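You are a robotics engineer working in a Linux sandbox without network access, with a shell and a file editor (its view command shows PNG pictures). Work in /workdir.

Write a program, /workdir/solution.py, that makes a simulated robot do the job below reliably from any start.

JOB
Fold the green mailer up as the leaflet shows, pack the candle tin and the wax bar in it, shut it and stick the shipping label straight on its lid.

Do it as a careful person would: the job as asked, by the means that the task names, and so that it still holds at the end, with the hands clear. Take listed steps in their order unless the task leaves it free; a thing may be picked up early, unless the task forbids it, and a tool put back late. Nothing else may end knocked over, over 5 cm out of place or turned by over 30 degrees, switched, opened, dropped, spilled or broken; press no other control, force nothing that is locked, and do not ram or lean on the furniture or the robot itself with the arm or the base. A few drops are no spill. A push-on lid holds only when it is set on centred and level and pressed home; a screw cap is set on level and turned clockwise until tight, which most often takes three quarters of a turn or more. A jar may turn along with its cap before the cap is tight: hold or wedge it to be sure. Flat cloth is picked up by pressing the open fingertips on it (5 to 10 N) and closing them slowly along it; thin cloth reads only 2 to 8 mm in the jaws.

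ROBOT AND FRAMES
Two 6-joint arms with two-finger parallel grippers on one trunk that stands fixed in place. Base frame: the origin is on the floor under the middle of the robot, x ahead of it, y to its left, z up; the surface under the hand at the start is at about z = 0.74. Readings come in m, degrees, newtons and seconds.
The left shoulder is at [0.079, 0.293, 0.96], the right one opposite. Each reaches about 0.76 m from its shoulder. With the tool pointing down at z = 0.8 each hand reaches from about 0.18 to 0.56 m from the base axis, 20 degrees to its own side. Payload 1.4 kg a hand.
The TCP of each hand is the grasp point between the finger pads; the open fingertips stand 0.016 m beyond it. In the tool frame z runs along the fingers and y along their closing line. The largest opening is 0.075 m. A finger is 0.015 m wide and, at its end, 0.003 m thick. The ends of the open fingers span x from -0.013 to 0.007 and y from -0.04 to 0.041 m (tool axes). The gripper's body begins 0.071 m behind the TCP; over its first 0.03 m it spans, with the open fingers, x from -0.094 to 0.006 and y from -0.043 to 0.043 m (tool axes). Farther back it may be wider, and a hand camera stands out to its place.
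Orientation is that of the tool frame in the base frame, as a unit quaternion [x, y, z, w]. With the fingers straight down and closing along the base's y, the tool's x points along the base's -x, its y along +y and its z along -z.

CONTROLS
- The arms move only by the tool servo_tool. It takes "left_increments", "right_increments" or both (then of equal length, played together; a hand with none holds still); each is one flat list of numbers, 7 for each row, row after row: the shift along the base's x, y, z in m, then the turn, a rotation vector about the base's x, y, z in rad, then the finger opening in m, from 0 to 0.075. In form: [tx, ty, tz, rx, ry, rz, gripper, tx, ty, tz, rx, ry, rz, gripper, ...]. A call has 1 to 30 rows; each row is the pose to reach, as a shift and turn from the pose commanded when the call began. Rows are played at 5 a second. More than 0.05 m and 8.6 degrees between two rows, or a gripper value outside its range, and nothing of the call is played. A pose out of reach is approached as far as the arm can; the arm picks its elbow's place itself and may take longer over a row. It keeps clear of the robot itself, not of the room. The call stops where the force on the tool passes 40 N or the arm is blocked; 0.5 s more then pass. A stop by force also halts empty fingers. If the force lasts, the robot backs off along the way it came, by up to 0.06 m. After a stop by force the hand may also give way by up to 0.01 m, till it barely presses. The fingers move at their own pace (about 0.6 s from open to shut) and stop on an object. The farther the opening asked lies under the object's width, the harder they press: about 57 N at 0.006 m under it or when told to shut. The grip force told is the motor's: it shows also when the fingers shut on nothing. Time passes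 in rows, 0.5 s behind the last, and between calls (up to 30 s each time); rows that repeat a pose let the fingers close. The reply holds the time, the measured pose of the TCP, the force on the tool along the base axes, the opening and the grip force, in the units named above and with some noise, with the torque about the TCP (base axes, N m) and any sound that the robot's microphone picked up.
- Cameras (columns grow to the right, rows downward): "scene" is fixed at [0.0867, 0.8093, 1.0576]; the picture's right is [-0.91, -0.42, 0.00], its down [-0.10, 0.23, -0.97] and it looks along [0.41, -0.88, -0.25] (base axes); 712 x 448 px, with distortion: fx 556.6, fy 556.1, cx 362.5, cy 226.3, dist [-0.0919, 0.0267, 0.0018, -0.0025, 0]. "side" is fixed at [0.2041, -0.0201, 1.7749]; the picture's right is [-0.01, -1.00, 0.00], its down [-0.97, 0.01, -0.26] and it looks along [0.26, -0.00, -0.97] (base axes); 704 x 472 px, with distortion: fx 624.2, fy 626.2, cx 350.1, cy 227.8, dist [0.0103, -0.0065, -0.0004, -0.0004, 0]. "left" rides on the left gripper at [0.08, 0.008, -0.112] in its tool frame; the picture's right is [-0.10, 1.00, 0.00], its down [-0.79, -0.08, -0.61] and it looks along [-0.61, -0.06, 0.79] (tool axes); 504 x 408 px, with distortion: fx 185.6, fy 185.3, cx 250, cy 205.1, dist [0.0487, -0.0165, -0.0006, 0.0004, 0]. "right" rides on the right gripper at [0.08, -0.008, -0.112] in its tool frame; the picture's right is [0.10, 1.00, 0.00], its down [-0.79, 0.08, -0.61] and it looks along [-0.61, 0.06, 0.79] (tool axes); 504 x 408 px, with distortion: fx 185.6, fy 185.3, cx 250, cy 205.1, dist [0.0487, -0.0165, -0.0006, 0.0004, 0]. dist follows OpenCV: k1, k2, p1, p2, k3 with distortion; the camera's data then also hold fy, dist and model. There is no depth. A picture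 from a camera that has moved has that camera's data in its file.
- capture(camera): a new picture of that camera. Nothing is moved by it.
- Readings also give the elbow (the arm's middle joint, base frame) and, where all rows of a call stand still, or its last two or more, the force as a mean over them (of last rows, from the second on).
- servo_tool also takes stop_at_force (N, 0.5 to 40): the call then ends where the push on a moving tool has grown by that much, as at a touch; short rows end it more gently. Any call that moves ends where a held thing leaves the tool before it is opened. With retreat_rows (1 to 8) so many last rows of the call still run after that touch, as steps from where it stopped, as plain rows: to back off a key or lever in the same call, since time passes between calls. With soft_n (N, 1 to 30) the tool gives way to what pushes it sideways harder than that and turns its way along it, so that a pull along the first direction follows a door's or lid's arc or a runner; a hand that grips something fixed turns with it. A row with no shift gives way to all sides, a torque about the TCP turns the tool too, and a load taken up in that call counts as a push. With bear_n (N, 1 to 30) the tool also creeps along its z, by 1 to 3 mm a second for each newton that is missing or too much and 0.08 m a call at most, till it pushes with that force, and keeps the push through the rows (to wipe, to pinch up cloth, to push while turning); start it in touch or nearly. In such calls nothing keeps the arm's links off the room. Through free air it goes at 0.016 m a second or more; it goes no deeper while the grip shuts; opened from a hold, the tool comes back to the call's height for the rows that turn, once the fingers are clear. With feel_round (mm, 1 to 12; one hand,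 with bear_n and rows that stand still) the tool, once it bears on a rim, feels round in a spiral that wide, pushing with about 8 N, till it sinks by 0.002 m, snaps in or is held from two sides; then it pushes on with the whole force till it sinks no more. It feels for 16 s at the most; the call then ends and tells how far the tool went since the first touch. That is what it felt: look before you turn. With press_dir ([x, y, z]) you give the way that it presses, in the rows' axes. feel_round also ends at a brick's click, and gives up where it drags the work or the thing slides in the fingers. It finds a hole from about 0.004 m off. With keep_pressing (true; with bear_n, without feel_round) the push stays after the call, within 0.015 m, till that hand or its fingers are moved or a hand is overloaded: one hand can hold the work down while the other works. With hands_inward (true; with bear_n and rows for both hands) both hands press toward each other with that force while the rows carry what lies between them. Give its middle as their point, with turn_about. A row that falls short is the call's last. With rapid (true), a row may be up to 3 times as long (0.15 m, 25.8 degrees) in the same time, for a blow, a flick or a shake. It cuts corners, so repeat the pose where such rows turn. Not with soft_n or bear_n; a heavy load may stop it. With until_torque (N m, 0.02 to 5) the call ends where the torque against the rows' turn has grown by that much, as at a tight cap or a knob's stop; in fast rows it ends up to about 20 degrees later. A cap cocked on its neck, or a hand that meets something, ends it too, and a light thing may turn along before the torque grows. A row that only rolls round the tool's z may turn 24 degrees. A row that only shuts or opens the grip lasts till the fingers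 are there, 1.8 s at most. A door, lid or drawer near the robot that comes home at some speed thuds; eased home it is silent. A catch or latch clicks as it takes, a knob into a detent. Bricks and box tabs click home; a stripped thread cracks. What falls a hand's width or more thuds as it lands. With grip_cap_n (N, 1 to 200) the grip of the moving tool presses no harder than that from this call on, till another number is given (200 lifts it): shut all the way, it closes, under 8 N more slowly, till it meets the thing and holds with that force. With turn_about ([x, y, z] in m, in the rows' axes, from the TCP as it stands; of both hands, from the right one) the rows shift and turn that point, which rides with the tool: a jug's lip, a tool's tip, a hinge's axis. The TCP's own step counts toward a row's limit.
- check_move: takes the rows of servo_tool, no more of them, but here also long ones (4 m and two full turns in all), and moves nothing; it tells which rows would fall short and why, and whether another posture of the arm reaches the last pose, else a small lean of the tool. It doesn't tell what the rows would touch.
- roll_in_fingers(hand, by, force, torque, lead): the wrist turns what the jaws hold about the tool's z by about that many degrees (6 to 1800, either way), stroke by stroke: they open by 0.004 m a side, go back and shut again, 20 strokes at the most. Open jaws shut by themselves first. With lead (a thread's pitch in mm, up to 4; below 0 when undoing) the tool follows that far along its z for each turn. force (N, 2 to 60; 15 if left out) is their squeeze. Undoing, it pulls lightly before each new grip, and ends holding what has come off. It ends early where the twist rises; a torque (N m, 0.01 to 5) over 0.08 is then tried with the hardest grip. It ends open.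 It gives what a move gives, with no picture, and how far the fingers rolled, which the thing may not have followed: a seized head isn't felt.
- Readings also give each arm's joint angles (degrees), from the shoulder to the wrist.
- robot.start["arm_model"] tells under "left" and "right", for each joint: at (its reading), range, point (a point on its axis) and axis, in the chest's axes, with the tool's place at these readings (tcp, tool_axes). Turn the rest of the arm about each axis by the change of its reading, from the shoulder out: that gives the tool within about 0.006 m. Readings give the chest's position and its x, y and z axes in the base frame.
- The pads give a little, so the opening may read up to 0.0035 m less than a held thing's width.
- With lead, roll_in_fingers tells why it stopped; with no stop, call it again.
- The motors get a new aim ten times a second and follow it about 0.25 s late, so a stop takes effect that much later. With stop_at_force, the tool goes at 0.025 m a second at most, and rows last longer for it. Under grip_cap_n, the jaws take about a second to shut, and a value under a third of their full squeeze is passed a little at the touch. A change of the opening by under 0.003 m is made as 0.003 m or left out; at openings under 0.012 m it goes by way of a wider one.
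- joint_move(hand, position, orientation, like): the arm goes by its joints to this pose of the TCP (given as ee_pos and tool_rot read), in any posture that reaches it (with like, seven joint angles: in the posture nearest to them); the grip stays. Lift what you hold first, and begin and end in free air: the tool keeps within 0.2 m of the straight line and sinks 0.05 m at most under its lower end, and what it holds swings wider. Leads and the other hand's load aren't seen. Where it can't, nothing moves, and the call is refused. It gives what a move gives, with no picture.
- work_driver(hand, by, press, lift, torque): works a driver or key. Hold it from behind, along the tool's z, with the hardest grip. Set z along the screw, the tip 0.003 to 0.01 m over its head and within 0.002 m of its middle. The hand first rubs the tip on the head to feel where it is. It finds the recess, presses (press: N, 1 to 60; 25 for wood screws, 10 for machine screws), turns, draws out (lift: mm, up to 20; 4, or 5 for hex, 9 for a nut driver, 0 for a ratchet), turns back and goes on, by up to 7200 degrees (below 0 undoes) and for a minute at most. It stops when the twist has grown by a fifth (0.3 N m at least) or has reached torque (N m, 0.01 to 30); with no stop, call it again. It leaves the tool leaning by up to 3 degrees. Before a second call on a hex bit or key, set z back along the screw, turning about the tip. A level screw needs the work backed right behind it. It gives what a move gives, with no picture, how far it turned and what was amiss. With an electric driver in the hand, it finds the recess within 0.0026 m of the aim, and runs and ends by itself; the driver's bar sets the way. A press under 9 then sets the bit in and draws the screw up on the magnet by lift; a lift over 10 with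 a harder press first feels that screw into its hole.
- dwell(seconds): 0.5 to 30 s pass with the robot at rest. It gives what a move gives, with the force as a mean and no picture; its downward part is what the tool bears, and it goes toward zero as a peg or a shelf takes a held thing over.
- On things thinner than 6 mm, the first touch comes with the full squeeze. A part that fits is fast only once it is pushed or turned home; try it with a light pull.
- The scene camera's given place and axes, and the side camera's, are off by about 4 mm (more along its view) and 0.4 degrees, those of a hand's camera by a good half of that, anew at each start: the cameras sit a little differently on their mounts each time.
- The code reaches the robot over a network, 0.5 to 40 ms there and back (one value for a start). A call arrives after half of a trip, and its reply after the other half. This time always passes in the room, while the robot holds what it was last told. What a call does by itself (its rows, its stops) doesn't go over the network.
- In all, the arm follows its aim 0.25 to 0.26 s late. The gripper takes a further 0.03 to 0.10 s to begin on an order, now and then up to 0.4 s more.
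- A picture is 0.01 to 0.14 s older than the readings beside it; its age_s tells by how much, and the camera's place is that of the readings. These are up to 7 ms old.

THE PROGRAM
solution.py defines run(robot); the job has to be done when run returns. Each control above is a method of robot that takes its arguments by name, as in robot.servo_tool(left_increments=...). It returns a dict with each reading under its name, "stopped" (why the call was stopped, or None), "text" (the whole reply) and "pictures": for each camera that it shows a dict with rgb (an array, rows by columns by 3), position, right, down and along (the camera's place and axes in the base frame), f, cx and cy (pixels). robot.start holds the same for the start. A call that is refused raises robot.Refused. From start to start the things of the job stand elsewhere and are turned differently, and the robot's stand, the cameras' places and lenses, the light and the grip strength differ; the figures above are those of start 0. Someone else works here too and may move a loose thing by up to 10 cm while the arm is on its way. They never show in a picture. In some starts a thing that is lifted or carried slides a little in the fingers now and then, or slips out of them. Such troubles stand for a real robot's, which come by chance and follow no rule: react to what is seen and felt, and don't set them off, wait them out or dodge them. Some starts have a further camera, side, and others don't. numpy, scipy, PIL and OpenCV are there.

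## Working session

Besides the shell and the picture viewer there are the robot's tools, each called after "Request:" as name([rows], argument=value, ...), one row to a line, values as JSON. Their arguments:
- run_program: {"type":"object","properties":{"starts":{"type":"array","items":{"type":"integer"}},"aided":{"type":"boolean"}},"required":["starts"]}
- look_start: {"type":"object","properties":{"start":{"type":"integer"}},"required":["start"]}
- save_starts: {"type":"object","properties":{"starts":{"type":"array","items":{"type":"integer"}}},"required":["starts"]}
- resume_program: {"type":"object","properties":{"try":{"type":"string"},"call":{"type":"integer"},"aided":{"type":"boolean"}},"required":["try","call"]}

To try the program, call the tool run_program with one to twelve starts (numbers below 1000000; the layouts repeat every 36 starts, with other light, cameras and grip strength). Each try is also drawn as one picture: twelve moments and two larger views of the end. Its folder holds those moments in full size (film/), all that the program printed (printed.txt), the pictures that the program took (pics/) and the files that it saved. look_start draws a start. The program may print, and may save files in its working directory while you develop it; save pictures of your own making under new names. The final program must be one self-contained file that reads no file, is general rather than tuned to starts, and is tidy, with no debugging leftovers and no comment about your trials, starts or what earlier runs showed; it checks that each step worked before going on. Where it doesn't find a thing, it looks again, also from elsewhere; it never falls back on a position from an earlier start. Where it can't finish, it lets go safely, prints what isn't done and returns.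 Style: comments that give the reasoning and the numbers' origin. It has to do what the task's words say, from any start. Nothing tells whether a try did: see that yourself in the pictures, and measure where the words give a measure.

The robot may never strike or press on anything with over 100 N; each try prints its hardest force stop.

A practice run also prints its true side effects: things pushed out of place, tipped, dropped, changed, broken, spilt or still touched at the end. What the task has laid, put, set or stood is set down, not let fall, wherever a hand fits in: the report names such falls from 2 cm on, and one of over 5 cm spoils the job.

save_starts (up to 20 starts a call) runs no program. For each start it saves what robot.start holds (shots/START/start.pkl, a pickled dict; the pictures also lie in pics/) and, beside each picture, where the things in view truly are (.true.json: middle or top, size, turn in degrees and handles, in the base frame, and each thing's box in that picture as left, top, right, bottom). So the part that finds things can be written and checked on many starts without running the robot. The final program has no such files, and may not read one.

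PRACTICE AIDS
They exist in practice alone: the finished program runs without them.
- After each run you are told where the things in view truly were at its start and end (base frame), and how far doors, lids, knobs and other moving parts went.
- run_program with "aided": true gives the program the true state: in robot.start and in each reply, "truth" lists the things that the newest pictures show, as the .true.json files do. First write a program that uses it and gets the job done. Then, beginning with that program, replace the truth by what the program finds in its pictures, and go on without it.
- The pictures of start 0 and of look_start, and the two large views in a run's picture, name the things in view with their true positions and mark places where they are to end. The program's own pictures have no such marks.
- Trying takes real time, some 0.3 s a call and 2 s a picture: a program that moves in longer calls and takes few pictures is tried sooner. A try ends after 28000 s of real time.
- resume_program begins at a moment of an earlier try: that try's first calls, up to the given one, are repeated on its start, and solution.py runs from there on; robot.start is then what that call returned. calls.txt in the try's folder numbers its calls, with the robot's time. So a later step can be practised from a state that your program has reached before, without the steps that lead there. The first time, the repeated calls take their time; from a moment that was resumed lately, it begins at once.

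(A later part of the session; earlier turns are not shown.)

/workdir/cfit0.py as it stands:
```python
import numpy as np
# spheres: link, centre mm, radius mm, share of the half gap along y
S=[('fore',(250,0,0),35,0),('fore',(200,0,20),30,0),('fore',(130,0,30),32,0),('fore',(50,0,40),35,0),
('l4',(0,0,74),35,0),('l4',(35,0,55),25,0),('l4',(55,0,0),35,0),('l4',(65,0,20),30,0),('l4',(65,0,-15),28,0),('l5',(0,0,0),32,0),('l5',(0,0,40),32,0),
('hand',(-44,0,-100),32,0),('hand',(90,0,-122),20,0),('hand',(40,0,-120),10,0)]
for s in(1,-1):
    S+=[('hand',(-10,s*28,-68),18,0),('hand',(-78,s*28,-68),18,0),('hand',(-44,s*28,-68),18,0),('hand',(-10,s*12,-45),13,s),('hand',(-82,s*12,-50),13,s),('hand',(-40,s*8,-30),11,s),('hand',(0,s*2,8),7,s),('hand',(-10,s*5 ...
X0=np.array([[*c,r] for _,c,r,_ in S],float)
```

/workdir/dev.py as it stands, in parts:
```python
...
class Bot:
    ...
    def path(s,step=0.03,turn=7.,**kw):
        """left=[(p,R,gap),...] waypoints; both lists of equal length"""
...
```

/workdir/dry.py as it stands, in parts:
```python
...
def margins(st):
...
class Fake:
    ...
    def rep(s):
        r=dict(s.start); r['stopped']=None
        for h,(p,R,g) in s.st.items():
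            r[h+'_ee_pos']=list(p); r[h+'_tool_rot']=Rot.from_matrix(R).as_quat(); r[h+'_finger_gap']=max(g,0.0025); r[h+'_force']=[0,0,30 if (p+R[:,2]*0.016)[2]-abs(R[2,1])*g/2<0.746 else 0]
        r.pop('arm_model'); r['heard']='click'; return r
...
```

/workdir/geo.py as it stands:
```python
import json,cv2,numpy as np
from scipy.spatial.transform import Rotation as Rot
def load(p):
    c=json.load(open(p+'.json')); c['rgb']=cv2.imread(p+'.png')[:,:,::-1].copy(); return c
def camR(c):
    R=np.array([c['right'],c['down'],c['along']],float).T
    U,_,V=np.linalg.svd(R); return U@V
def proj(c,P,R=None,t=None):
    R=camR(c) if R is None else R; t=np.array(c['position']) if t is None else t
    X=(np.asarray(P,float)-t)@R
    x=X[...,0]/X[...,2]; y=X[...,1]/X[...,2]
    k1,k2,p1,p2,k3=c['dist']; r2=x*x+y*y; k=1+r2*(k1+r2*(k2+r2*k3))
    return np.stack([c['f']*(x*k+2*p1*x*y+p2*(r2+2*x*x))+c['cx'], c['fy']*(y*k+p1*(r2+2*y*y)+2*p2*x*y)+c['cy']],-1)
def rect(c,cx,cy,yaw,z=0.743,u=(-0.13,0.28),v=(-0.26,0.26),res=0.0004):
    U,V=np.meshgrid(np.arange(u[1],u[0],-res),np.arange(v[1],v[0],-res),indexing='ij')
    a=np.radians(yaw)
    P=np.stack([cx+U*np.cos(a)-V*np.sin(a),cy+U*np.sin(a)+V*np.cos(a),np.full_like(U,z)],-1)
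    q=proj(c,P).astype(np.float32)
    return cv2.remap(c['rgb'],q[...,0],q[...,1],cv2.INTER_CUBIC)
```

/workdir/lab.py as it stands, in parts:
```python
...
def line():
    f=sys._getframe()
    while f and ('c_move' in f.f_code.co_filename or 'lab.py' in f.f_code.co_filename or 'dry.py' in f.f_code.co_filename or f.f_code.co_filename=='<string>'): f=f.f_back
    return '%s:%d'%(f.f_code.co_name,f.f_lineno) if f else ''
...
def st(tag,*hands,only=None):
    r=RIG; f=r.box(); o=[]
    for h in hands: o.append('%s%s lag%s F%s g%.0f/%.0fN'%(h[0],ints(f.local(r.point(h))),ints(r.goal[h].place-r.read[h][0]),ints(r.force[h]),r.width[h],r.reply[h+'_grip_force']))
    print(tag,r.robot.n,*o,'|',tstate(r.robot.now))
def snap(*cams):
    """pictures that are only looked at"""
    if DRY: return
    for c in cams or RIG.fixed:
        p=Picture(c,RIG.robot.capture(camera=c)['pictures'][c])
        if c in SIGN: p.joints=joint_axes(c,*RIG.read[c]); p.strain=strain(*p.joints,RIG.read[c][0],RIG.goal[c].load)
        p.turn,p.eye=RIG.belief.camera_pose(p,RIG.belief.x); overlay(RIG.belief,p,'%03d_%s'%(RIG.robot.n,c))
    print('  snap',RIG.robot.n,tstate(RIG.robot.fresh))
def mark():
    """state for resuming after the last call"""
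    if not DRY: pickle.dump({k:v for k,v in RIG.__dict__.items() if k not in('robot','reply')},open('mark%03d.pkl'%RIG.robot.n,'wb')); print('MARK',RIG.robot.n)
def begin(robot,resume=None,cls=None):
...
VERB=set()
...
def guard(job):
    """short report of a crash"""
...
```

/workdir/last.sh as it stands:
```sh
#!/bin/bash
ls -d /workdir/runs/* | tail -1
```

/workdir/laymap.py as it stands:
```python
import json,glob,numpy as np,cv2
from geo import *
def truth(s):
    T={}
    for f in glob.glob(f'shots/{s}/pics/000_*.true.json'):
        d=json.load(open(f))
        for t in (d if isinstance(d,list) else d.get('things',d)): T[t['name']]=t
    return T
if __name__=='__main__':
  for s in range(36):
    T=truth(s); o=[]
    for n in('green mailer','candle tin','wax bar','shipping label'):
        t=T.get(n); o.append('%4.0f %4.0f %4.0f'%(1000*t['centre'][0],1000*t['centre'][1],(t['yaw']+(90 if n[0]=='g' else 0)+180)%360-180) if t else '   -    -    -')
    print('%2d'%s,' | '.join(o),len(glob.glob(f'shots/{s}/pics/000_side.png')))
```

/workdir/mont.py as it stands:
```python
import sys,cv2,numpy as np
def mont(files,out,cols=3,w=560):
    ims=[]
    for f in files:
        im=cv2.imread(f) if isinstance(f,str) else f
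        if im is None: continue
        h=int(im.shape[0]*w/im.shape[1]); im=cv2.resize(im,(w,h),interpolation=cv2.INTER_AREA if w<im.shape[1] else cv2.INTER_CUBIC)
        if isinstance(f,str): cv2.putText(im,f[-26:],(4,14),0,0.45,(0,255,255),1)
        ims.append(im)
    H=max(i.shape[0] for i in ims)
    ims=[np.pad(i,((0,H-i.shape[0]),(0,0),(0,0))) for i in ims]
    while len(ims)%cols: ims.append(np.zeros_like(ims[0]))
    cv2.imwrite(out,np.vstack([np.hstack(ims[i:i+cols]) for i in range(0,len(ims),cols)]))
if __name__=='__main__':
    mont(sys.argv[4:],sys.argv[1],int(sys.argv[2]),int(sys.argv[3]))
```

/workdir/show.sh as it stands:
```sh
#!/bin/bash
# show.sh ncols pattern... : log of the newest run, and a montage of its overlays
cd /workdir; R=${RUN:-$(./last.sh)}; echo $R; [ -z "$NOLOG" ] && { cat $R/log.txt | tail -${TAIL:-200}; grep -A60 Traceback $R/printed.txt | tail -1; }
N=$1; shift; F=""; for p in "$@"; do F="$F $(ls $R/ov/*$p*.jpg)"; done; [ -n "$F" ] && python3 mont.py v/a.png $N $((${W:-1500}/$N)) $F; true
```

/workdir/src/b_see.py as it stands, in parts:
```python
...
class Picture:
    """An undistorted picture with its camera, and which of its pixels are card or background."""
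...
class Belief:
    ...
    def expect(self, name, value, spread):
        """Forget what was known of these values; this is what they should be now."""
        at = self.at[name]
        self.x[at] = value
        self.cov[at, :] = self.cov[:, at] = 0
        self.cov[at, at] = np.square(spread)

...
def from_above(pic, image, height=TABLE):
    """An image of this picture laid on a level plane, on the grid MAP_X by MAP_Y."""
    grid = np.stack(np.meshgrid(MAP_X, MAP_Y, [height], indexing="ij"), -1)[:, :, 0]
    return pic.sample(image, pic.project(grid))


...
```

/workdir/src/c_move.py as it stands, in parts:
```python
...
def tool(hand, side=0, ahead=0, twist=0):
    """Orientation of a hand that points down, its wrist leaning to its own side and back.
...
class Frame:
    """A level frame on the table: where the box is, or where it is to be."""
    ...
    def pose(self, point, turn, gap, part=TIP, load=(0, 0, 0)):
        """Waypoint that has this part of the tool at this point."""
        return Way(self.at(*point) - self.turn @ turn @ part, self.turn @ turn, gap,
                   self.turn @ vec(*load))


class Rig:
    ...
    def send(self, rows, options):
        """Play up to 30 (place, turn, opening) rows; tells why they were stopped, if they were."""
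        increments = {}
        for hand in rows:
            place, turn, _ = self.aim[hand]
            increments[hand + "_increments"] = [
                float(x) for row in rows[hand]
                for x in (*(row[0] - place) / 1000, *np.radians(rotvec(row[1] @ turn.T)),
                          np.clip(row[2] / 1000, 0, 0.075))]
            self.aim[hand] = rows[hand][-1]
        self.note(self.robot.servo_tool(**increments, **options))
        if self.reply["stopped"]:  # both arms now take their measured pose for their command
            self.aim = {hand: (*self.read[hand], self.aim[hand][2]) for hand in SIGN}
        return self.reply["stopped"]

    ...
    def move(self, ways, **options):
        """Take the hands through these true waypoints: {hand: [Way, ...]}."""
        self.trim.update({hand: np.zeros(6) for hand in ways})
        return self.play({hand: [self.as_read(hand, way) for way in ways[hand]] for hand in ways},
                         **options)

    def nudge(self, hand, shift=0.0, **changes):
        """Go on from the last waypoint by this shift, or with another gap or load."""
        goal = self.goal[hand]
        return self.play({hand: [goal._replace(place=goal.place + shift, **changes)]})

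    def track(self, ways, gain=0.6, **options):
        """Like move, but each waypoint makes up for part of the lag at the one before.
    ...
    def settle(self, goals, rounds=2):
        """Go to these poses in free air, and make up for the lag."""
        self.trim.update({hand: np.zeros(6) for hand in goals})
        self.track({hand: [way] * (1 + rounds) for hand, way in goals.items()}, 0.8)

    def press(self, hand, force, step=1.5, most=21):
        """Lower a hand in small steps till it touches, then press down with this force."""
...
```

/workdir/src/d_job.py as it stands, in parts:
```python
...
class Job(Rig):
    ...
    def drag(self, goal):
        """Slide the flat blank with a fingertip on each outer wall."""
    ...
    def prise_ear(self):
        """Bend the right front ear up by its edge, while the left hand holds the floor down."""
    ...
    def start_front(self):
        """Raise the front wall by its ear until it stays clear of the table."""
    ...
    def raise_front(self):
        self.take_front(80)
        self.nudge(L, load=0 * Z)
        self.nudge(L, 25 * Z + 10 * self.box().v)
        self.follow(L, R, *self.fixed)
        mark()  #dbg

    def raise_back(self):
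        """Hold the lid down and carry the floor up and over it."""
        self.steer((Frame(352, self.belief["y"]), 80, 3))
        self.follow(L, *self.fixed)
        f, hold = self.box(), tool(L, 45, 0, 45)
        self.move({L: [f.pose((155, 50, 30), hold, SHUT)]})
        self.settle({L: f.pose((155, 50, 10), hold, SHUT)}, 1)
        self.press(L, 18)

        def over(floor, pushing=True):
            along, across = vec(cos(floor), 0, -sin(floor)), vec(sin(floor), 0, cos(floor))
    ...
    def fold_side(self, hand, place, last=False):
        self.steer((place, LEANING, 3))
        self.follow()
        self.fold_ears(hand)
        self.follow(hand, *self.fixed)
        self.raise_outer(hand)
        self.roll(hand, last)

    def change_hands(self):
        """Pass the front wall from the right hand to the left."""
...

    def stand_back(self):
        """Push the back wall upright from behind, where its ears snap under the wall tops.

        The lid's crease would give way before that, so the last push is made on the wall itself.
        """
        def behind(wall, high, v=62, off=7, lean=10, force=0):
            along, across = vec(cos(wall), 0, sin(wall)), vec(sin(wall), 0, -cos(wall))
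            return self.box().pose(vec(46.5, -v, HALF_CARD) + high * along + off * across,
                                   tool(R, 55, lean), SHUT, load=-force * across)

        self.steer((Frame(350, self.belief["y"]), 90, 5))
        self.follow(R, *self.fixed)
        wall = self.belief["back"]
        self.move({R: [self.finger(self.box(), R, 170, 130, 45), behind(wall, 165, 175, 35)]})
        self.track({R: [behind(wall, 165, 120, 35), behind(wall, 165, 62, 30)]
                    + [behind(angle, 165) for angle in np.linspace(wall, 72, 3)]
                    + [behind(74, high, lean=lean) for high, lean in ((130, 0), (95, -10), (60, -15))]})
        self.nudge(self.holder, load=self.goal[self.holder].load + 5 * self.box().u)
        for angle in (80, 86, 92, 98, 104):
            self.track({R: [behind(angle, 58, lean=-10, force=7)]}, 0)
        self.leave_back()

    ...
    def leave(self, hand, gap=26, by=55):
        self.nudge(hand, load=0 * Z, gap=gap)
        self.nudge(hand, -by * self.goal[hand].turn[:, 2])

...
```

View /workdir/v/a.png

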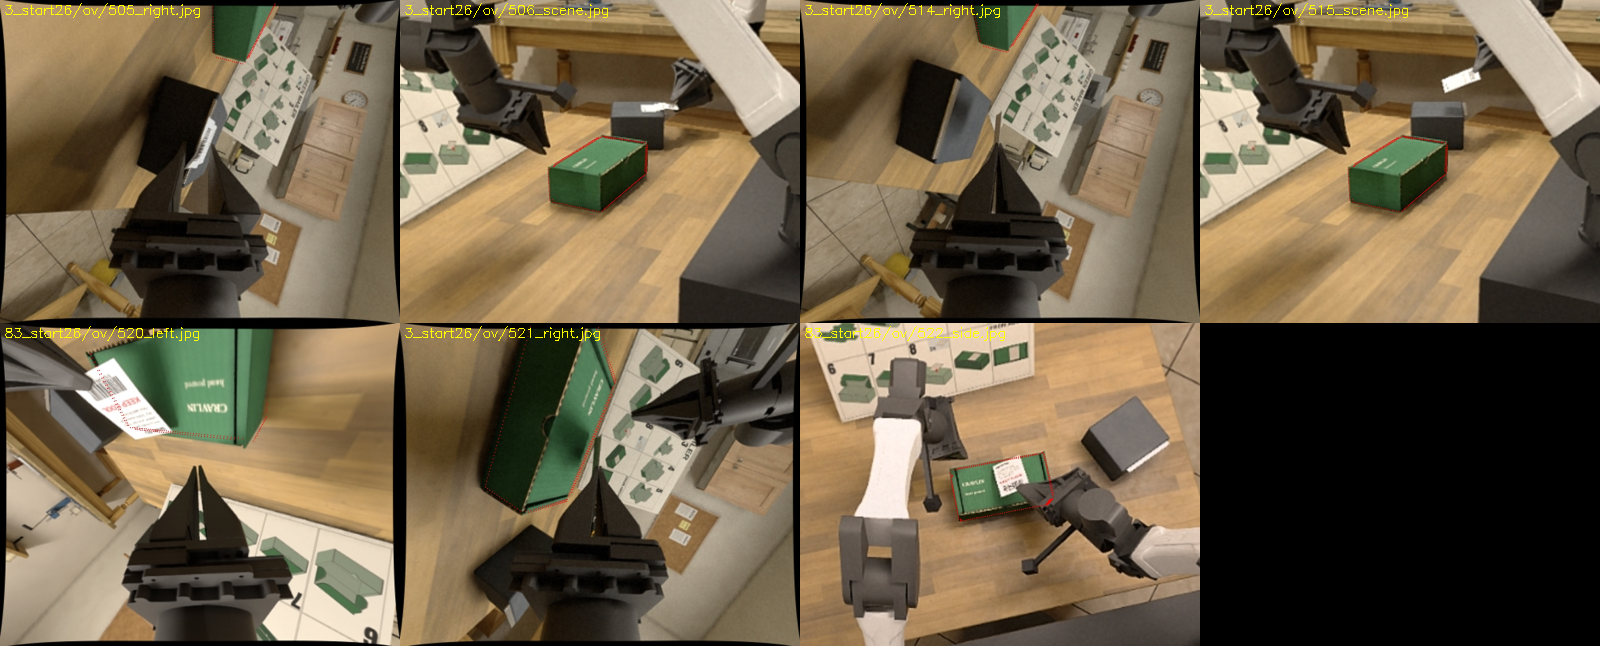

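```bash
cd /workdir
cat > solution.py <<'E'
import sys; sys.path.insert(0,'/workdir')
from lab import *
VERB.update(['job'])
def run(robot):
    r=begin(robot,(83,522))
    def job():
        f=r.box(); T=rot(22*Z)@tool(R,0,76,-90)
        def at(z,gap=0,back=0):
            w=f.pose((-27,-24,z),T,gap); return w._replace(place=w.place-back*(w.turn[:,2]*vec(1,1,0)))
        r.track({R:[at(z) for z in (105,100,96,90,85,80,76,73,72)]}); snap(L,'scene'); mark()
        def on(u,v,z): return f.pose((u,v,z),tool(L,20,5),SHUT)
        r.move({L:[on(15,-15,90)]}); r.settle({L:on(15,-15,75)},1); r.press(L,8); st('press',L,R); snap(L)
        r.track({R:[at(72,8),at(77,16),at(76,16,6),at(75,16,12),at(75,16,20),at(75,16,35)]}); snap(L,R,'scene'); mark()
        for u,v in((-10,-20),(-30,-20),(32,-20)):
            r.nudge(L,8*Z,load=0*Z); r.settle({L:on(u,v,74)},1); r.press(L,8); st('press',L)
        r.leave(L,SHUT); snap(L,'scene'); print(TRUTH.get('shipping label'))
    guard(job)
E
python3 dry.py 26
```

```text
DRY job:10 {'jr': (3, 0, [44.0, 41.0, 148.0, -85.0, -23.0, 95.0])}
DRY job:12 {'jr': (-5, 3, [44.0, 51.0, 146.0, -93.0, -23.0, 92.0])}
DRY job:13 {'jr': (-5, 0, [44.0, 51.0, 146.0, -93.0, -23.0, 92.0])}
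DRY job:13 {'jr': (-12, 0, [47.0, 51.0, 153.0, -100.0, -26.0, 93.0]), 'br': (-6, 0, '')}
DRY job:15 {'jr': (-12, 0, [47.0, 51.0, 153.0, -100.0, -26.0, 93.0]), 'br': (-6, 0, '')}
DRY leave:406 {'jr': (-12, 0, [47.0, 51.0, 153.0, -100.0, -26.0, 93.0]), 'br': (-6, 0, '')}
DRY leave:407 {'jr': (-12, 1, [47.0, 51.0, 153.0, -100.0, -26.0, 93.0]), 'br': (-6, 0, '')}
calls 85
```

```bash
cd /workdir; sed -i 's/f=r.box(); T=rot(22\*Z)@tool(R,0,76,-90)/f=r.box()/; s/w=f.pose((-27,-24,z),T,gap)/w=f.pose((-27,-24,z),rot(22*Z)@tool(R,0,71-back\/3,-90),gap)/' solution.py; python3 dry.py 26
```

```text
calls 85
```

Request:
resume_program(try="083_start26", call=522, aided=true)

```text
start 26: the program ran to its end; ended at 529 s after 73 calls; force stops 0; side effects: none; picture: runs/084_start26/film.png
truly, at the start (base frame, m): green mailer middle [0.326, 0.017, 0.741], turned -88.0 degrees; candle tin middle [0.334, 0.46, 0.75], turned 85.0 degrees; green mailer inside top [0.33, 0.017, 0.743], turned -88.0 degrees; wax bar middle [0.411, 0.292, 0.749], turned -117.0 degrees; shipping label middle [0.444, -0.267, 0.815], turned -67.0 degrees; green mailer left inner wall middle [0.319, 0.211, 0.741], turned to -0.0 degrees (shut 90.0, open 0.0); green mailer right front ear middle [0.254, -0.096, 0.741], turned to -0.0 degrees (shut 90.0, open 0.0); green mailer left wall top middle [0.32, 0.177, 0.741], turned to -0.0 degrees (shut 90.0, open 0.0); green mailer right outer wall middle [0.331, -0.108, 0.741], turned to -0.0 degrees (shut 90.0, open 0.0); green mailer front wall middle [0.249, 0.014, 0.741], turned to 0.0 degrees (shut 90.0, open 0.0); green mailer right wall top middle [0.332, -0.143, 0.741], turned to -0.0 degrees (shut 90.0, open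 0.0); green mailer left outer wall middle [0.322, 0.142, 0.741], turned to -0.0 degrees (shut 90.0, open 0.0); green mailer right inner wall middle [0.334, -0.177, 0.741], turned to -0.0 degrees (shut 90.0, open 0.0); green mailer right back ear middle [0.407, -0.09, 0.741], turned to 0.0 degrees (shut 90.0, open 0.0); green mailer left front ear middle [0.246, 0.124, 0.741], turned to -0.0 degrees (shut 90.0, open 0.0); green mailer left back ear middle [0.399, 0.13, 0.741], turned to 0.0 degrees (shut 90.0, open 0.0)
truly, at the end (base frame, m): green mailer middle [0.445, 0.015, 0.741], turned -92.0 degrees; shipping label middle [0.449, -0.002, 0.804], turned -93.0 degrees; green mailer lid middle [0.445, 0.015, 0.802], turned to 91.4 degrees (shut 90.0, open 0.0); green mailer front wall middle [0.398, 0.017, 0.773], turned to 89.2 degrees (shut 90.0, open 0.0); green mailer tuck flap middle [0.401, 0.017, 0.772], turned to 88.2 degrees (shut 90.0, open 0.0); green mailer right front ear middle [0.415, -0.074, 0.772], turned to 89.4 degrees (shut 90.0, open 0.0); green mailer right wall top middle [0.442, -0.075, 0.805], turned to 79.9 degrees (shut 90.0, open 0.0); green mailer right inner wall middle [0.442, -0.071, 0.775], turned to 99.3 degrees (shut 90.0, open 0.0); green mailer back wall middle [0.491, 0.014, 0.773], turned to 91.2 degrees (shut 90.0, open 0.0); green mailer right outer wall middle [0.442, -0.078, 0.773], turned to 89.6 degrees (shut 90.0, open 0.0); green mailer left wall top middle [0.447, 0.106, 0.805], turned to 81.7 degrees (shut 90.0, open 0.0); green mailer left lid wing middle [0.449, 0.096, 0.78], turned to 92.5 degrees (shut 90.0, open 0.0); green mailer left inner wall middle [0.447, 0.102, 0.775], turned to 97.6 degrees (shut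 90.0, open 0.0); green mailer left outer wall middle [0.448, 0.109, 0.773], turned to 89.6 degrees (shut 90.0, open 0.0); green mailer left front ear middle [0.421, 0.106, 0.772], turned to 89.4 degrees (shut 90.0, open 0.0); label feeder middle [0.485, -0.251, 0.777], turned -67.0 degrees
truly, parts that move: green mailer left inner wall turns from 90 (shut) to 0 (open) degrees: -0 at the start, -0 to 97.6 on the way, 97.6 at the end; green mailer right front ear turns from 90 (shut) to 0 (open) degrees: -0 at the start, -0 to 89.4 on the way, 89.4 at the end; green mailer left wall top turns from 90 (shut) to 0 (open) degrees: -0 at the start, -0 to 81.7 on the way, 81.7 at the end; green mailer right outer wall turns from 90 (shut) to 0 (open) degrees: -0 at the start, -0 to 89.6 on the way, 89.6 at the end; green mailer front wall turns from 90 (shut) to 0 (open) degrees: 0 at the start, 0 to 89.3 on the way, 89.2 at the end; green mailer right wall top turns from 90 (shut) to 0 (open) degrees: -0 at the start, -0 to 79.9 on the way, 79.9 at the end; green mailer left outer wall turns from 90 (shut) to 0 (open) degrees: -0 at the start, -0 to 89.6 on the way, 89.6 at the end; green mailer right inner wall turns from 90 (shut) to 0 (open) degrees: -0 at the start, -0 to 99.3 on the way, 99.3 at the end
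```

```bash
cd /workdir; W=1600 ./show.sh 4 ""
```

```text
/workdir/runs/084_start26
 t 523 r(-31 -22 100) F(-1 -0 4) lid=90 tuck=89 F=89 Ltop=82 Rtop=80 Lwing=93 Rwing=92 Rfe=89 Lin=98 Rin=99 Lout=90 Rout=90 B=91 (447 17 -0 0 -2)
 t 524 r(-26 -24 101) F(-1 -0 4) lab(2 -19 89 -1 25 39)
 t 525 r(-26 -27 97) F(-1 0 3) lab(3 -21 85 -1 24 38)
 t 526 r(-27 -26 88) F(-2 -0 3) lab(3 -20 80 -1 19 29)
 t 527 r(-26 -25 86) F(-0 -0 4) lid=85 tuck=95 lab(4 -18 80 0 17 27)
 t 528 r(-27 -24 80) F(-1 -1 3) lab(4 -17 76 0 14 21)
 t 529 r(-26 -23 78) F(-2 -1 4) lab(6 -16 76 0 14 19)
 t 530 r(-25 -23 78) F(-1 -0 3) 
 t 531 r(-26 -22 77) F(-1 -1 4) lab(6 -16 75 0 12 18)
  snap 533 
MARK 533
 t 535 l(10 -18 74) F(-1 0 3) 
 t 536 l(17 -18 74) F(-7 2 0) 
press 542 l(15 -21 70) lag(3 1 4) F(4 2 16) g2/0N r(-27 -24 72) lag(7 4 -2) F(1 0 1) g0/58N | lid=92 tuck=88 lab(4 -16 71 0 13 16)
  snap 543 Lfe=89
 t 544 r(-28 -25 70) F(0 0 4) lab(4 -18 68 -1 5 10)
 t 545 r(-27 -24 76) F(1 0 -4) 
 t 546 r(-32 -26 78) F(1 0 -4) 
 t 547 r(-37 -29 75) F(1 0 -4) lab(4 -18 66 -1 5 7)
 t 548 r(-43 -29 77) F(1 1 -4) 
 t 549 r(-54 -36 76) F(1 0 -4) 
  snap 552 
MARK 552
 t 554 l(-18 -22 69) F(4 -1 1) lab(3 -18 65 -1 2 4)
 t 555 l(-9 -22 73) F(-1 0 -1) 
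press 566 l(-8 -25 68) lag(2 -1 2) F(2 5 19) g2/0N | 
 t 568 l(-35 -22 68) F(3 -2 -1) 
 t 569 l(-29 -23 72) F(1 0 -2) 
press 580 l(-30 -24 66) lag(2 -1 2) F(3 6 22) g2/0N | 
 t 582 l(34 -24 71) F(-5 3 1) 
 t 583 l(29 -22 75) F(-6 4 -1) 
press 591 l(26 -23 69) lag(2 -1 3) F(4 3 20) g2/0N | 
  snap 595 
{'name': 'shipping label', 'centre': [0.449, -0.002, 0.804], 'size': [0.056, 0.078, 0.0], 'yaw': -93.0, 'tilt': 3, 'foot_top_z': [0.802, 0.807]}
```

View /workdir/v/a.png

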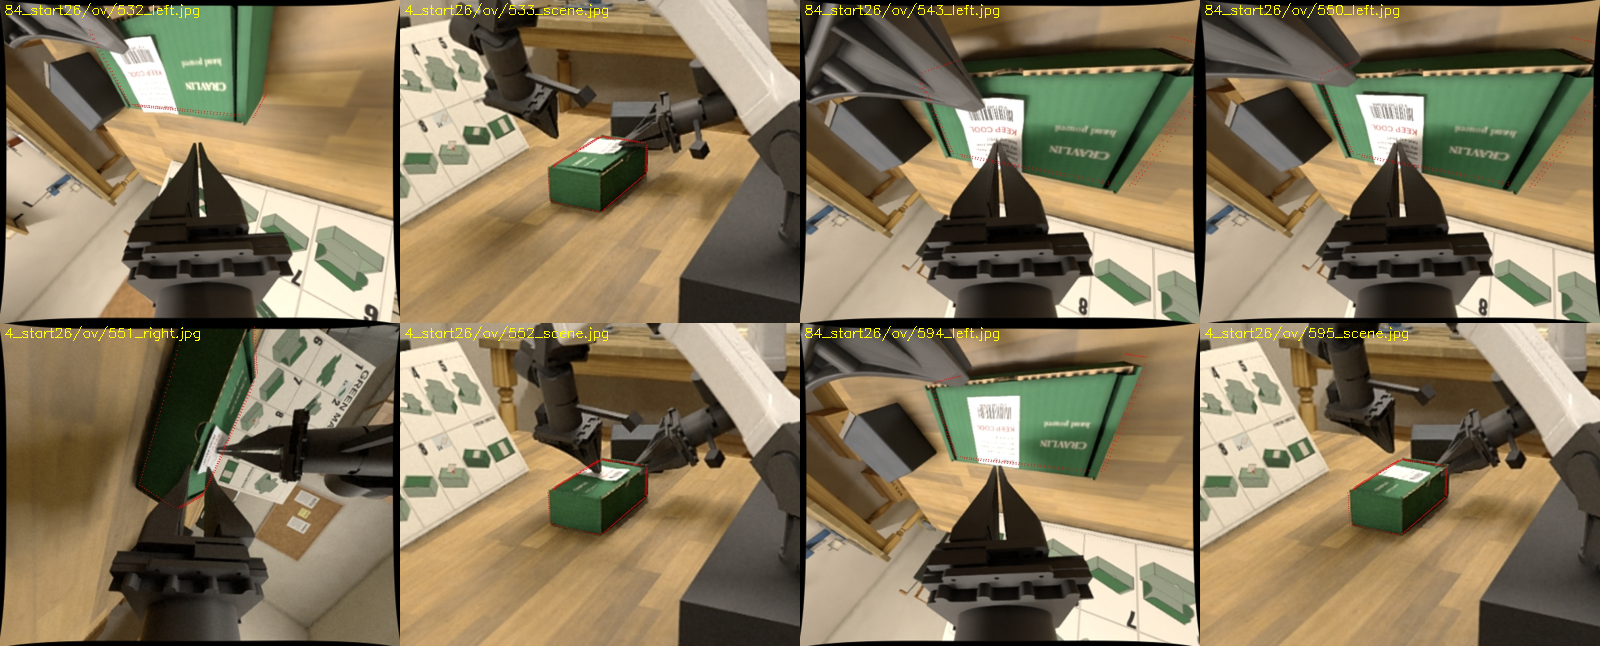

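```bash
cd /workdir
cat lay.py | head -40; python3 - <<'E'
from laymap import *
T=truth(26)
for n,t in T.items():
    if 'mailer ' not in n or 'leaflet' in n: print(n,{k:v for k,v in t.items() if k not in('name','box')})
import collections
print(collections.Counter(n for s in range(36) for n in truth(s) if 'green' not in n))
E
```

```text
import sys,glob,cv2,numpy as np
from geo import *
from mont import mont
ims=[]
for s in range(int(sys.argv[1]),int(sys.argv[2])):
    c=load(f'shots/{s}/pics/000_side')
    im=rect(c,0,0,0,0.74,(0.05,0.9),(-0.65,0.65),0.0026)[:,:,::-1].copy()
    for x in (0.2,0.3,0.4,0.5,0.6,0.7):
        r=int((0.9-x)/0.0026); cv2.line(im,(0,r),(14,r),(0,0,255),1); cv2.line(im,(243,r),(257,r),(0,0,255),1)
    cv2.putText(im,str(s),(20,25),0,0.8,(255,0,0),2)
    ims.append(im)
mont(ims,'v/a.png',4,500)
green mailer {'centre': [0.326, 0.017, 0.741], 'size': [0.186, 0.093, 0.003], 'yaw': -88.0, 'tilt': 0, 'foot_top_z': [0.74, 0.743]}
candle tin {'centre': [0.334, 0.46, 0.75], 'size': [0.054, 0.054, 0.02], 'yaw': 85.0, 'tilt': 0, 'foot_top_z': [0.74, 0.76]}
wax bar {'centre': [0.411, 0.292, 0.749], 'size': [0.076, 0.04, 0.018], 'yaw': -117.0, 'tilt': 0, 'foot_top_z': [0.74, 0.758]}
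shipping label {'centre': [0.444, -0.267, 0.815], 'size': [0.056, 0.078, 0.0], 'yaw': -67.0, 'tilt': 0, 'foot_top_z': [0.815, 0.816]}
Counter({'candle tin': 36, 'wax bar': 36, 'shipping label': 36, 'folded teal t-shirt': 11, 'folded blue t-shirt': 9, 'label feeder': 3})
```

```bash
cd /workdir; cat > t_lay.py <<'E'
import lab,pickle
from lab import *
from laymap import truth
def load(s):
    st=pickle.load(open(f'shots/{s}/start.pkl','rb'))
    return {c:Picture(c,d) for c,d in st['pictures'].items()}
if __name__=='__main__':
  for s in range(36):
    P=load(s); T=truth(s); p=P['side']
    hsv=cv2.cvtColor(p.rgb,cv2.COLOR_RGB2HSV).astype(float)
    wood=from_above(p,((hsv[...,1]>95)&(hsv[...,2]>40))*1.0)
    m=T['green mailer']; f=Frame(1000*m['centre'][0],1000*m['centre'][1],m['yaw']+90)
    pts=np.array([f.at(*q) for q in RIM])
    band=(MAP_Y>-20)&(MAP_Y<20); prof=wood[:,band].mean(1); sel=(MAP_X>150)&(MAP_X<420)
    c=np.cumsum(prof[sel]-0.5); edge=MAP_X[sel][c.argmin()]+2
    rowsel=(MAP_X>edge+20)&(MAP_X<edge+200); py=wood[rowsel].mean(0); ys=(MAP_Y>-560)&(MAP_Y<-200); c=np.cumsum(py[ys]-0.3); right=MAP_Y[ys][c.argmin()]
    white=from_above(p,((hsv[...,1]<70)&(hsv[...,2]>130))*1.0)>0.5
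    white&=(MAP_X[:,None]>500)&(MAP_Y>-330)&(MAP_Y<450)
    n,lb,stt,_=cv2.connectedComponentsWithStats(cv2.morphologyEx(white.astype(np.uint8),cv2.MORPH_OPEN,np.ones((3,3))))
    k=1+stt[1:,4].argmax(); ij=np.argwhere(lb==k); lx,ly=MAP_X[ij[:,0]],MAP_Y[ij[:,1]]
    foot=[int(lx[abs(ly-y)<12].min()) if (abs(ly-y)<12).any() else 0 for y in(-150,-50,50,150,250)]
    o=['%4.0f %4.0f'%(1000*T[n]['centre'][0],1000*T[n]['centre'][1])+(' %4.0f'%((T[n]['yaw']+a+180)%360-180) if a is not None else '') for n,a in(('green mailer',90),('candle tin',None),('wax bar',0),('shipping label',90))]
    print('%2d e%3.0f m%3.0f M%3.0f r%4.0f|'%(s,edge,pts[:,0].min(),pts[:,0].max(),right),'|'.join(o),foot,'R' if P['scene'].eye[1]<0 else 'L')
E
python3 t_lay.py
```

```text
 0 e222 m321 M688 r-488|  432  -19   -1| 351  291| 488  309  -94| 538 -319    3 [684, 688, 692, 692, 704] L
 1 e418 m351 M740 r-204|  480  -19   15| 321  145| 619  284  -50| 607 -335  -13 [504, 748, 752, 756, 760] L
 2 e246 m349 M734 r-204|  474  -16   12| 685  241| 546  280  140| 536 -326   19 [828, 788, 780, 772, 764] R
 3 e418 m151 M536 r-444|  276   21  -12| 390  376| 567  325  -54| 455 -239    9 [648, 652, 656, 660, 0] R
 4 e418 m258 M645 r-204|  385  -56   13| 568  266| 467  167 -134| 548 -305  -34 [728, 732, 740, 968, 0] L
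 5 e418 m236 M631 r-340|  376  122   24| 327  472| 517  379  -30| 504 -110  -24 [0, 724, 724, 728, 728] L
 6 e418 m242 M624 r-488|  364  -62   -9| 416  229| 512  225  -37| 354 -375   15 [680, 688, 696, 704, 0] R
 7 e418 m209 M603 r-204|  348   37   23| 512  335| 416  380  172| 453 -261  -32 [688, 628, 644, 660, 676] L
 8 e418 m230 M599 r-472|  342   17    2| 459  214| 654  278   80| 354 -405   32 [644, 656, 664, 676, 936] R
 9 e418 m253 M642 r-252|  513  -48 -165| 450  362| 709  394 -113| 620 -273   -6 [0, 792, 772, 752, 732] R
10 e418 m329 M723 r-204|  471   72  -26| 552  358| 454  507   42| 445 -259   16 [912, 788, 788, 784, 784] R
11 e418 m199 M593 r-204|  336  -42  -21| 528  185| 439  279 -125| 362 -444   -4 [676, 696, 716, 736, 948] R
12 e418 m307 M701 r-204|  451  124   28| 506  386| 643  379  -54| 578 -313   10 [0, 812, 812, 812, 812] L
13 e418 m238 M632 r-204|  488   45 -152| 682  336| 571  271  -94| 596 -249   20 [0, 784, 780, 776, 772] R
14 e418 m232 M625 r-492|  367  -50  -19| 378  300| 522  187   23| 486 -299   -8 [688, 664, 636, 620, 752] R
15 e418 m211 M596 r-376|  336   -6   12| 315  319| 437  314  -19| 477 -394  -15 [700, 692, 684, 0, 0] R
16 e418 m334 M728 r-496|  478  -36   28| 428  285| 482  201    0| 641 -398    8 [796, 788, 780, 768, 788] R
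17 e418 m233 M627 r-236|  376  -84   27| 363  270| 452  159 -151| 505 -394   28 [696, 692, 688, 680, 0] L
18 e418 m287 M689 r-492|  521  -42 -142| 460  294| 667  323  159| 584 -333  -18 [816, 792, 768, 748, 736] R
19 e418 m181 M554 r-492|  296  -57   -4| 448  355| 308  245 -166| 370 -384  -11 [624, 588, 596, 848, 0] R
20 e418 m298 M674 r-204|  415    4   -5| 532  243| 627  405  169| 454 -318  -15 [752, 768, 788, 804, 0] R
21 e198 m329 M720 r-284|  461   65   17| 657  315| 569  405  -70| 628 -242   -6 [0, 800, 804, 808, 812] R
22 e418 m239 M637 r-380|  482  -71  147| 447  192| 591  188  -18| 586 -436    7 [728, 732, 732, 736, 0] R
23 e418 m362 M744 r-204|  484  115   -9| 687  344| 410  361  -93| 438 -342   14 [744, 748, 756, 816, 0] L
24 e418 m210 M579 r-204|  322  174   -2| 456  513| 540  401   84| 477 -217   29 [648, 660, 672, 680, 692] R
25 e418 m276 M670 r-204|  415  -60   23| 518  258| 414  225    4| 578 -348   21 [760, 740, 724, 704, 828] R
26 e418 m214 M583 r-388|  326   17    2| 334  460| 411  292 -117| 444 -267   23 [816, 684, 680, 676, 672] L
27 e418 m337 M721 r-204|  461   63  -11| 617  277| 476  412 -109| 573 -211    4 [0, 768, 776, 792, 804] L
28 e418 m293 M666 r-204|  408 -121    4| 355  308| 644  167 -142| 564 -400   10 [740, 748, 756, 764, 0] L
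29 e418 m240 M634 r-204|  378  -41  -22| 387  238| 492  373 -102| 520 -300  -16 [896, 652, 628, 612, 588] R
30 e418 m260 M649 r-204|  389  172   15| 370  452| 523  415  -90| 534 -181   -1 [992, 776, 772, 772, 768] R
31 e418 m269 M654 r-272|  394 -100  -12| 453  238| 627  271 -130| 531 -342   11 [720, 724, 732, 0, 0] R
32 e418 m310 M706 r-384|  462   82  -32| 432  306| 681  177 -147| 610 -201    3 [0, 776, 788, 796, 808] L
33 e418 m334 M717 r-388|  457  121   10| 531  355| 404  436  110| 568 -283  -10 [720, 720, 724, 728, 732] R
34 e418 m299 M675 r-388|  416  168    5| 455  467| 591  387 -117| 571 -237    2 [0, 776, 752, 724, 696] R
35 e226 m309 M685 r-204|  426 -141   -5| 451  144| 645  107  -23| 602 -388  -11 [808, 804, 804, 800, 0] R
```

```bash
cd /workdir; cat > t_top.py <<'E'
import sys
from t_lay import *
from mont import mont
ims=[]
for s in map(int,sys.argv[2:]):
    P=load(s)
    for c in sys.argv[1].split(','):
        p=P[c]; im=np.stack([from_above(p,p.rgb[...,k]) for k in(2,1,0)],-1).astype(np.uint8)[::-1,::-1]
        im=np.ascontiguousarray(im[20:235,25:335]); cv2.putText(im,'%d %s'%(s,c),(3,14),0,0.5,(0,0,255),1)
        for x in(200,300,400,600): r=int((MAP_X[-1]-x)/4)-20; cv2.line(im,(0,r),(8,r),(0,0,255),1)
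        ims.append(im)
mont(ims,'v/a.png',4,420)
E
python3 t_top.py side,scene,left,right 1 3 19 22
```

```text
(no output)
```

View /workdir/v/a.png

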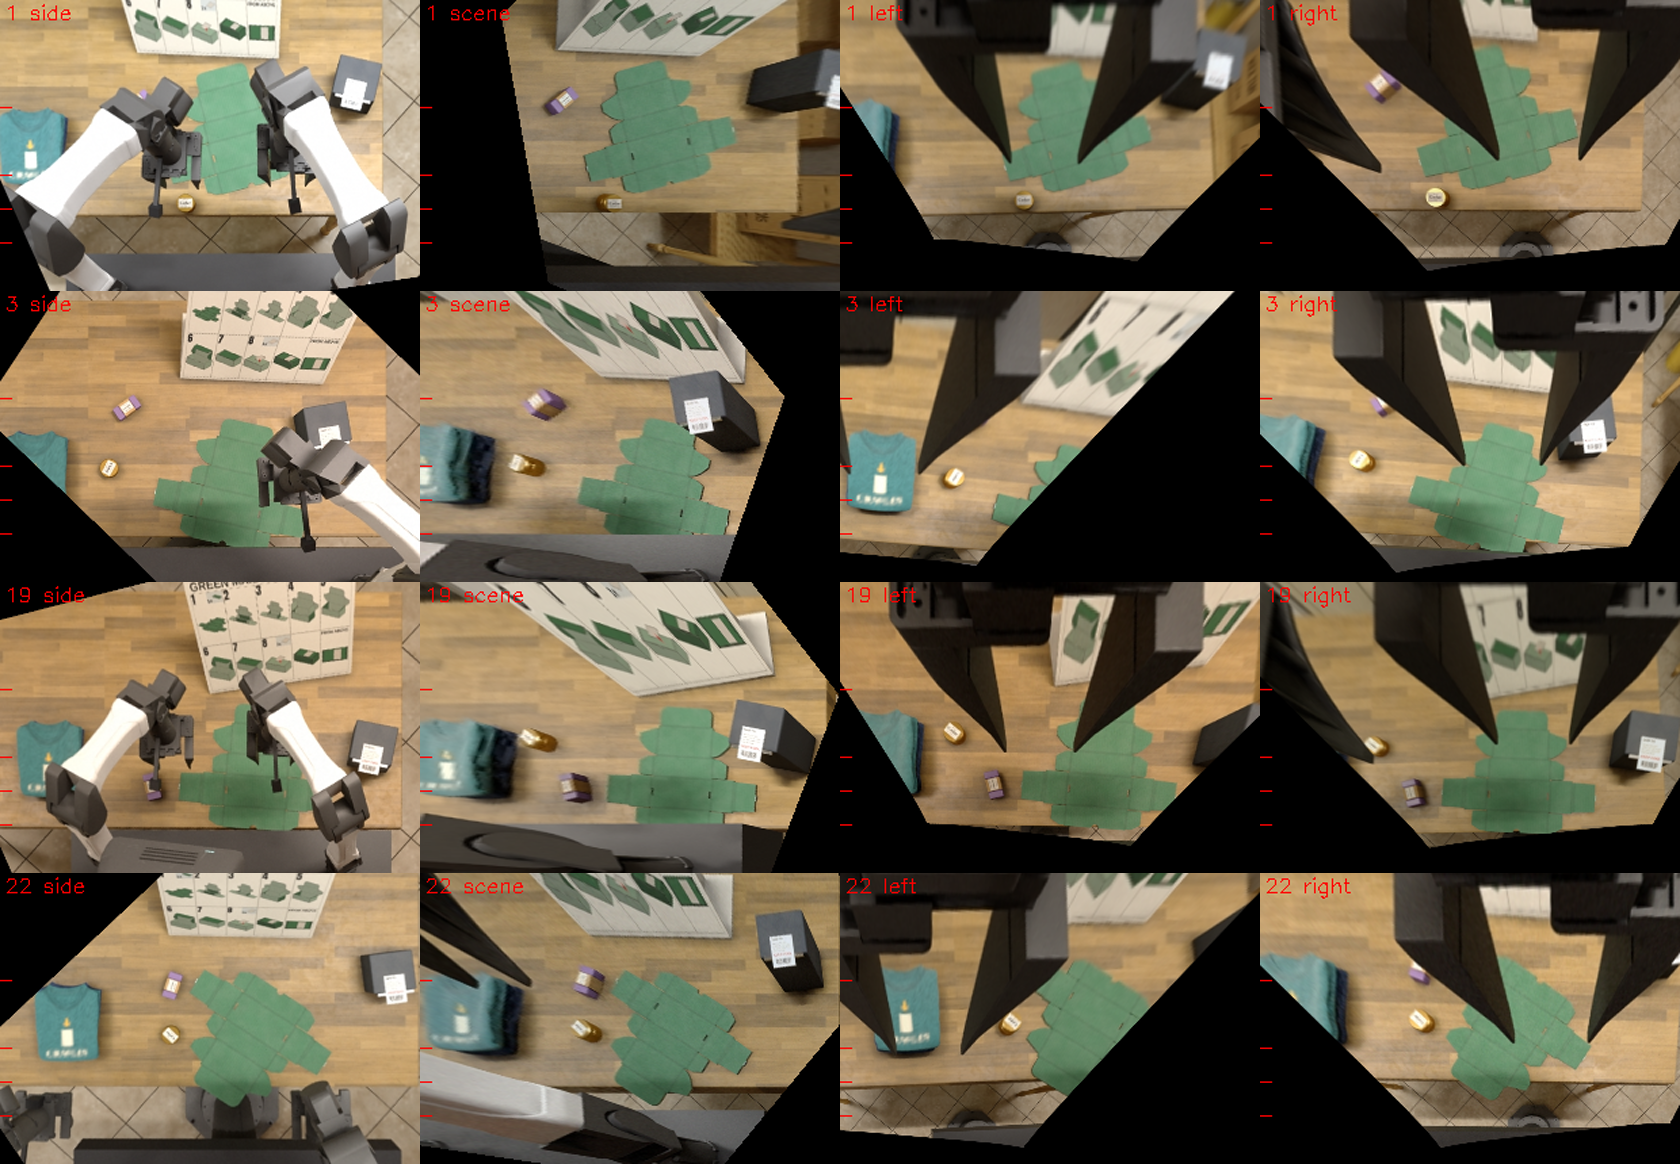

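```bash
cd /workdir; cat > t_range.py <<'E'
import sys,io,os,collections,lab,dry,numpy as np
from lab import *
from multiprocessing import Pool
lab.DRY=True
class F(dry.Fake):
    def servo_tool(s,**kw):
        st0=dict(s.st); rows={h:np.reshape(kw[h+'_increments'],(-1,7)) for h in s.st if h+'_increments' in kw}
        n=len(next(iter(rows.values())))
        for i in range(n):
            for h,r in rows.items(): s.st[h]=(st0[h][0]+r[i,:3],dry.Rot.from_rotvec(r[i,3:6]).as_matrix()@st0[h][1],r[i,6])
            if i%2==0 or i==n-1:
                m=dry.margins(s.st)[0]; k=min(m,key=m.get); w=lab.line().split(':')[0]
                if m[k]<s.worst.get(w,(99,))[0]: s.worst[w]=(round(m[k]),k)
        return s.rep()
def one(a):
    x,y=a; f=F(26); f.worst={}; out=sys.stdout; sys.stdout=io.StringIO(); r=begin(f)
    r.belief.expect('box',(x,y,TABLE,0,0,0),1)
    PLAN(r,x,y); sys.stdout=out
    return '%d,%d '%a+' '.join('%s:%d%s'%(w,*v) for w,v in f.worst.items() if v[0]<2)
def PLAN(r,x,y):
    r.drag(Frame(x,y)); r.prise_ear(); r.start_front(); r.raise_front(); r.raise_back(x); r.fold_side(L,Frame(x,y)); r.change_hands(); r.fold_side(R,Frame(x,y),True); r.stand_back(x)
if __name__=='__main__':
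    for l in Pool(4).map(one,eval(sys.argv[1])): print(l)
E
sed -i 's/def raise_back(self):/def raise_back(self, x=352):/; s/Frame(352, self.belief/Frame(x, self.belief/; s/def stand_back(self):/def stand_back(self, x=350):/; s/Frame(350, self.belief/Frame(x, self.belief/' src/d_job.py; nproc; time python3 t_range.py "[(x,20) for x in (300,320,340,360,380,400,420,440,460)]+[(x,y) for x in (340,420) for y in (-130,-60,100,170)]"
```

```text
2/workdir/src/a_model.py:30: RuntimeWarning: invalid value encountered in divide
  return a / np.linalg.norm(a, axis=-1, keepdims=True)
numpy/linalg/_linalg.py:2431: RuntimeWarning: invalid value encountered in det
  r = _umath_linalg.det(a, signature=signature)
/workdir/src/a_model.py:30: RuntimeWarning: invalid value encountered in divide
  return a / np.linalg.norm(a, axis=-1, keepdims=True)
numpy/linalg/_linalg.py:2431: RuntimeWarning: invalid value encountered in det
  r = _umath_linalg.det(a, signature=signature)
/workdir/src/a_model.py:30: RuntimeWarning: invalid value encountered in divide
  return a / np.linalg.norm(a, axis=-1, keepdims=True)
numpy/linalg/_linalg.py:2431: RuntimeWarning: invalid value encountered in det
  r = _umath_linalg.det(a, signature=signature)
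/workdir/src/a_model.py:30: RuntimeWarning: invalid value encountered in divide
  return a / np.linalg.norm(a, axis=-1, keepdims=True)
numpy/linalg/_linalg.py:2431: RuntimeWarning: invalid value encountered in det
  r = _umath_linalg.det(a, signature=signature)
multiprocessing.pool.RemoteTraceback: 
"""
Traceback (most recent call last):
  File "/workdir/t_range.py", line 18, in one
    PLAN(r,x,y); sys.stdout=out
    ~~~~^^^^^^^
  File "/workdir/t_range.py", line 21, in PLAN
    r.drag(Frame(x,y)); r.prise_ear(); r.start_front(); r.raise_front(); r.raise_back(x); r.fold_side(L,Frame(x,y)); r.change_hands(); r.fold_side(R,Frame(x,y),True); r.stand_back(x)
    ~~~~~~^^^^^^^^^^^^
  File "/workdir/src/d_job.py", line 41, in drag
    self.play(ways, step=8)
    ~~~~~~~~~^^^^^^^^^^^^^^
  File "/workdir/src/c_move.py", line 82, in play
    moves[hand] = place - last[0], rotvec(turn @ last[1].T), goal.gap - last[2]
                                   ~~~~~~^^^^^^^^^^^^^^^^^^
  File "/workdir/src/a_model.py", line 47, in rotvec
    return np.degrees(Rotation.from_matrix(m).as_rotvec())
                      ~~~~~~~~~~~~~~~~~~~~^^^
  File "scipy/spatial/transform/_rotation.pyx", line 1159, in scipy.spatial.transform._rotation.Rotation.from_matrix
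numpy.linalg.LinAlgError: SVD did not converge
"""

The above exception was the direct cause of the following exception:

Traceback (most recent call last):
  File "/workdir/t_range.py", line 23, in <module>
    for l in Pool(4).map(one,eval(sys.argv[1])): print(l)
             ~~~~~~~~~~~^^^^^^^^^^^^^^^^^^^^^^^
numpy.linalg.LinAlgError: SVD did not converge

real	0m0.921s
user	0m1.166s
sys	0m0.145s
```

```bash
cd /workdir; sed -i 's/np.linalg.norm(a, axis=-1, keepdims=True)/(np.linalg.norm(a, axis=-1, keepdims=True) + 1e-12)/' src/a_model.py; sed -i 's/Pool(4)/Pool(2)/' t_range.py; export OMP_NUM_THREADS=1; python3 t_range.py "[(x,20) for x in (300,320,340,360,380,400,420,440,460)]+[(x,y) for x in (340,420) for y in (-130,-60,100,170)]" 2>&1 | tail -20
```

```text
300,20 servo_tool:-49br
320,20 servo_tool:-29br
340,20 servo_tool:-15br
360,20 servo_tool:-7tl
380,20 servo_tool:-9tl
400,20 servo_tool:-11tl
420,20 servo_tool:-16jr
440,20 servo_tool:-36jr
460,20 servo_tool:-56jr
340,-130 servo_tool:-16br
340,-60 servo_tool:-16br
340,100 servo_tool:-14br
340,170 servo_tool:-14br
420,-130 servo_tool:-59jr
420,-60 servo_tool:-35jr
420,100 servo_tool:-33jr
420,170 servo_tool:-63jr
```

```bash
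cd /workdir; sed -i "s/or 'dry.py' in f.f_code.co_filename/or 'dry.py' in f.f_code.co_filename or f.f_code.co_name=='servo_tool'/" lab.py; export OMP_NUM_THREADS=1; python3 t_range.py "[(x,20) for x in (300,320,340,360,380,400,420,440,460)]+[(x,y) for x in (340,380,420) for y in (-130,-60,100,170)]" 2>&1 | tail -21
```

```text
300,20 prise_ear:-37br start_front:-49br take_front:-30br grip_front:-38br raise_front:-4br steer:-36bl raise_back:-41br fold_ears:-36bl raise_outer:-39bl turn_front:-38br sweep:-38br latch:-38br change_hands:-41bl let_go:-46br
320,20 prise_ear:-18br start_front:-29br take_front:-12br grip_front:-18br steer:-16bl raise_back:-21br fold_ears:-21br raise_outer:-19bl turn_front:-18br sweep:-18br latch:-18br change_hands:-27bl let_go:-26br
340,20 start_front:-9br grip_front:1br raise_back:-5tl fold_ears:-7br raise_outer:-2bl turn_front:1br sweep:1br latch:1br change_hands:-15br let_go:-15br
360,20 raise_back:-7tl
380,20 raise_back:-9tl
400,20 raise_back:-11tl
420,20 steer:-10jl raise_back:-13tl stand_back:-16jr
440,20 steer:-29jl raise_back:-29jl fold_ears:-8jl stand_back:-36jr
460,20 steer:-49jl raise_back:-49jl fold_ears:-28jl stand_back:-56jr
340,-130 start_front:-9br grip_front:0br raise_back:-16tl fold_ears:-7br raise_outer:-2br turn_front:0br sweep:0br latch:0br change_hands:-16br let_go:-16br
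340,-60 start_front:-9br grip_front:0br raise_back:-10tl fold_ears:-7br raise_outer:-2br turn_front:0br sweep:0br latch:0br change_hands:-16br let_go:-16br
340,100 start_front:-9br raise_back:-1tl fold_ears:-7br raise_outer:-2bl change_hands:-14br let_go:-14br
340,170 start_front:-9br raise_back:0tl fold_ears:-6bl raise_outer:-3jl change_hands:-14br let_go:-14br
380,-130 raise_back:-20tl stand_back:-22jr
380,-60 raise_back:-14tl
380,100 raise_back:-5tl
380,170 steer:-12jl raise_back:-30jr fold_ears:0jl latch:-6jr stand_back:-2jr
420,-130 steer:-11jl raise_back:-42jl latch:-9jl stand_back:-59jr leave_back:-7jr
420,-60 steer:-5jl raise_back:-19tl stand_back:-35jr
420,100 steer:-26jl raise_back:-33jr fold_ears:-5jl stand_back:-19jr
420,170 steer:-48jl raise_back:-63jr fold_ears:-28jl sweep:-17jr latch:-33jr stand_back:-39jr
```

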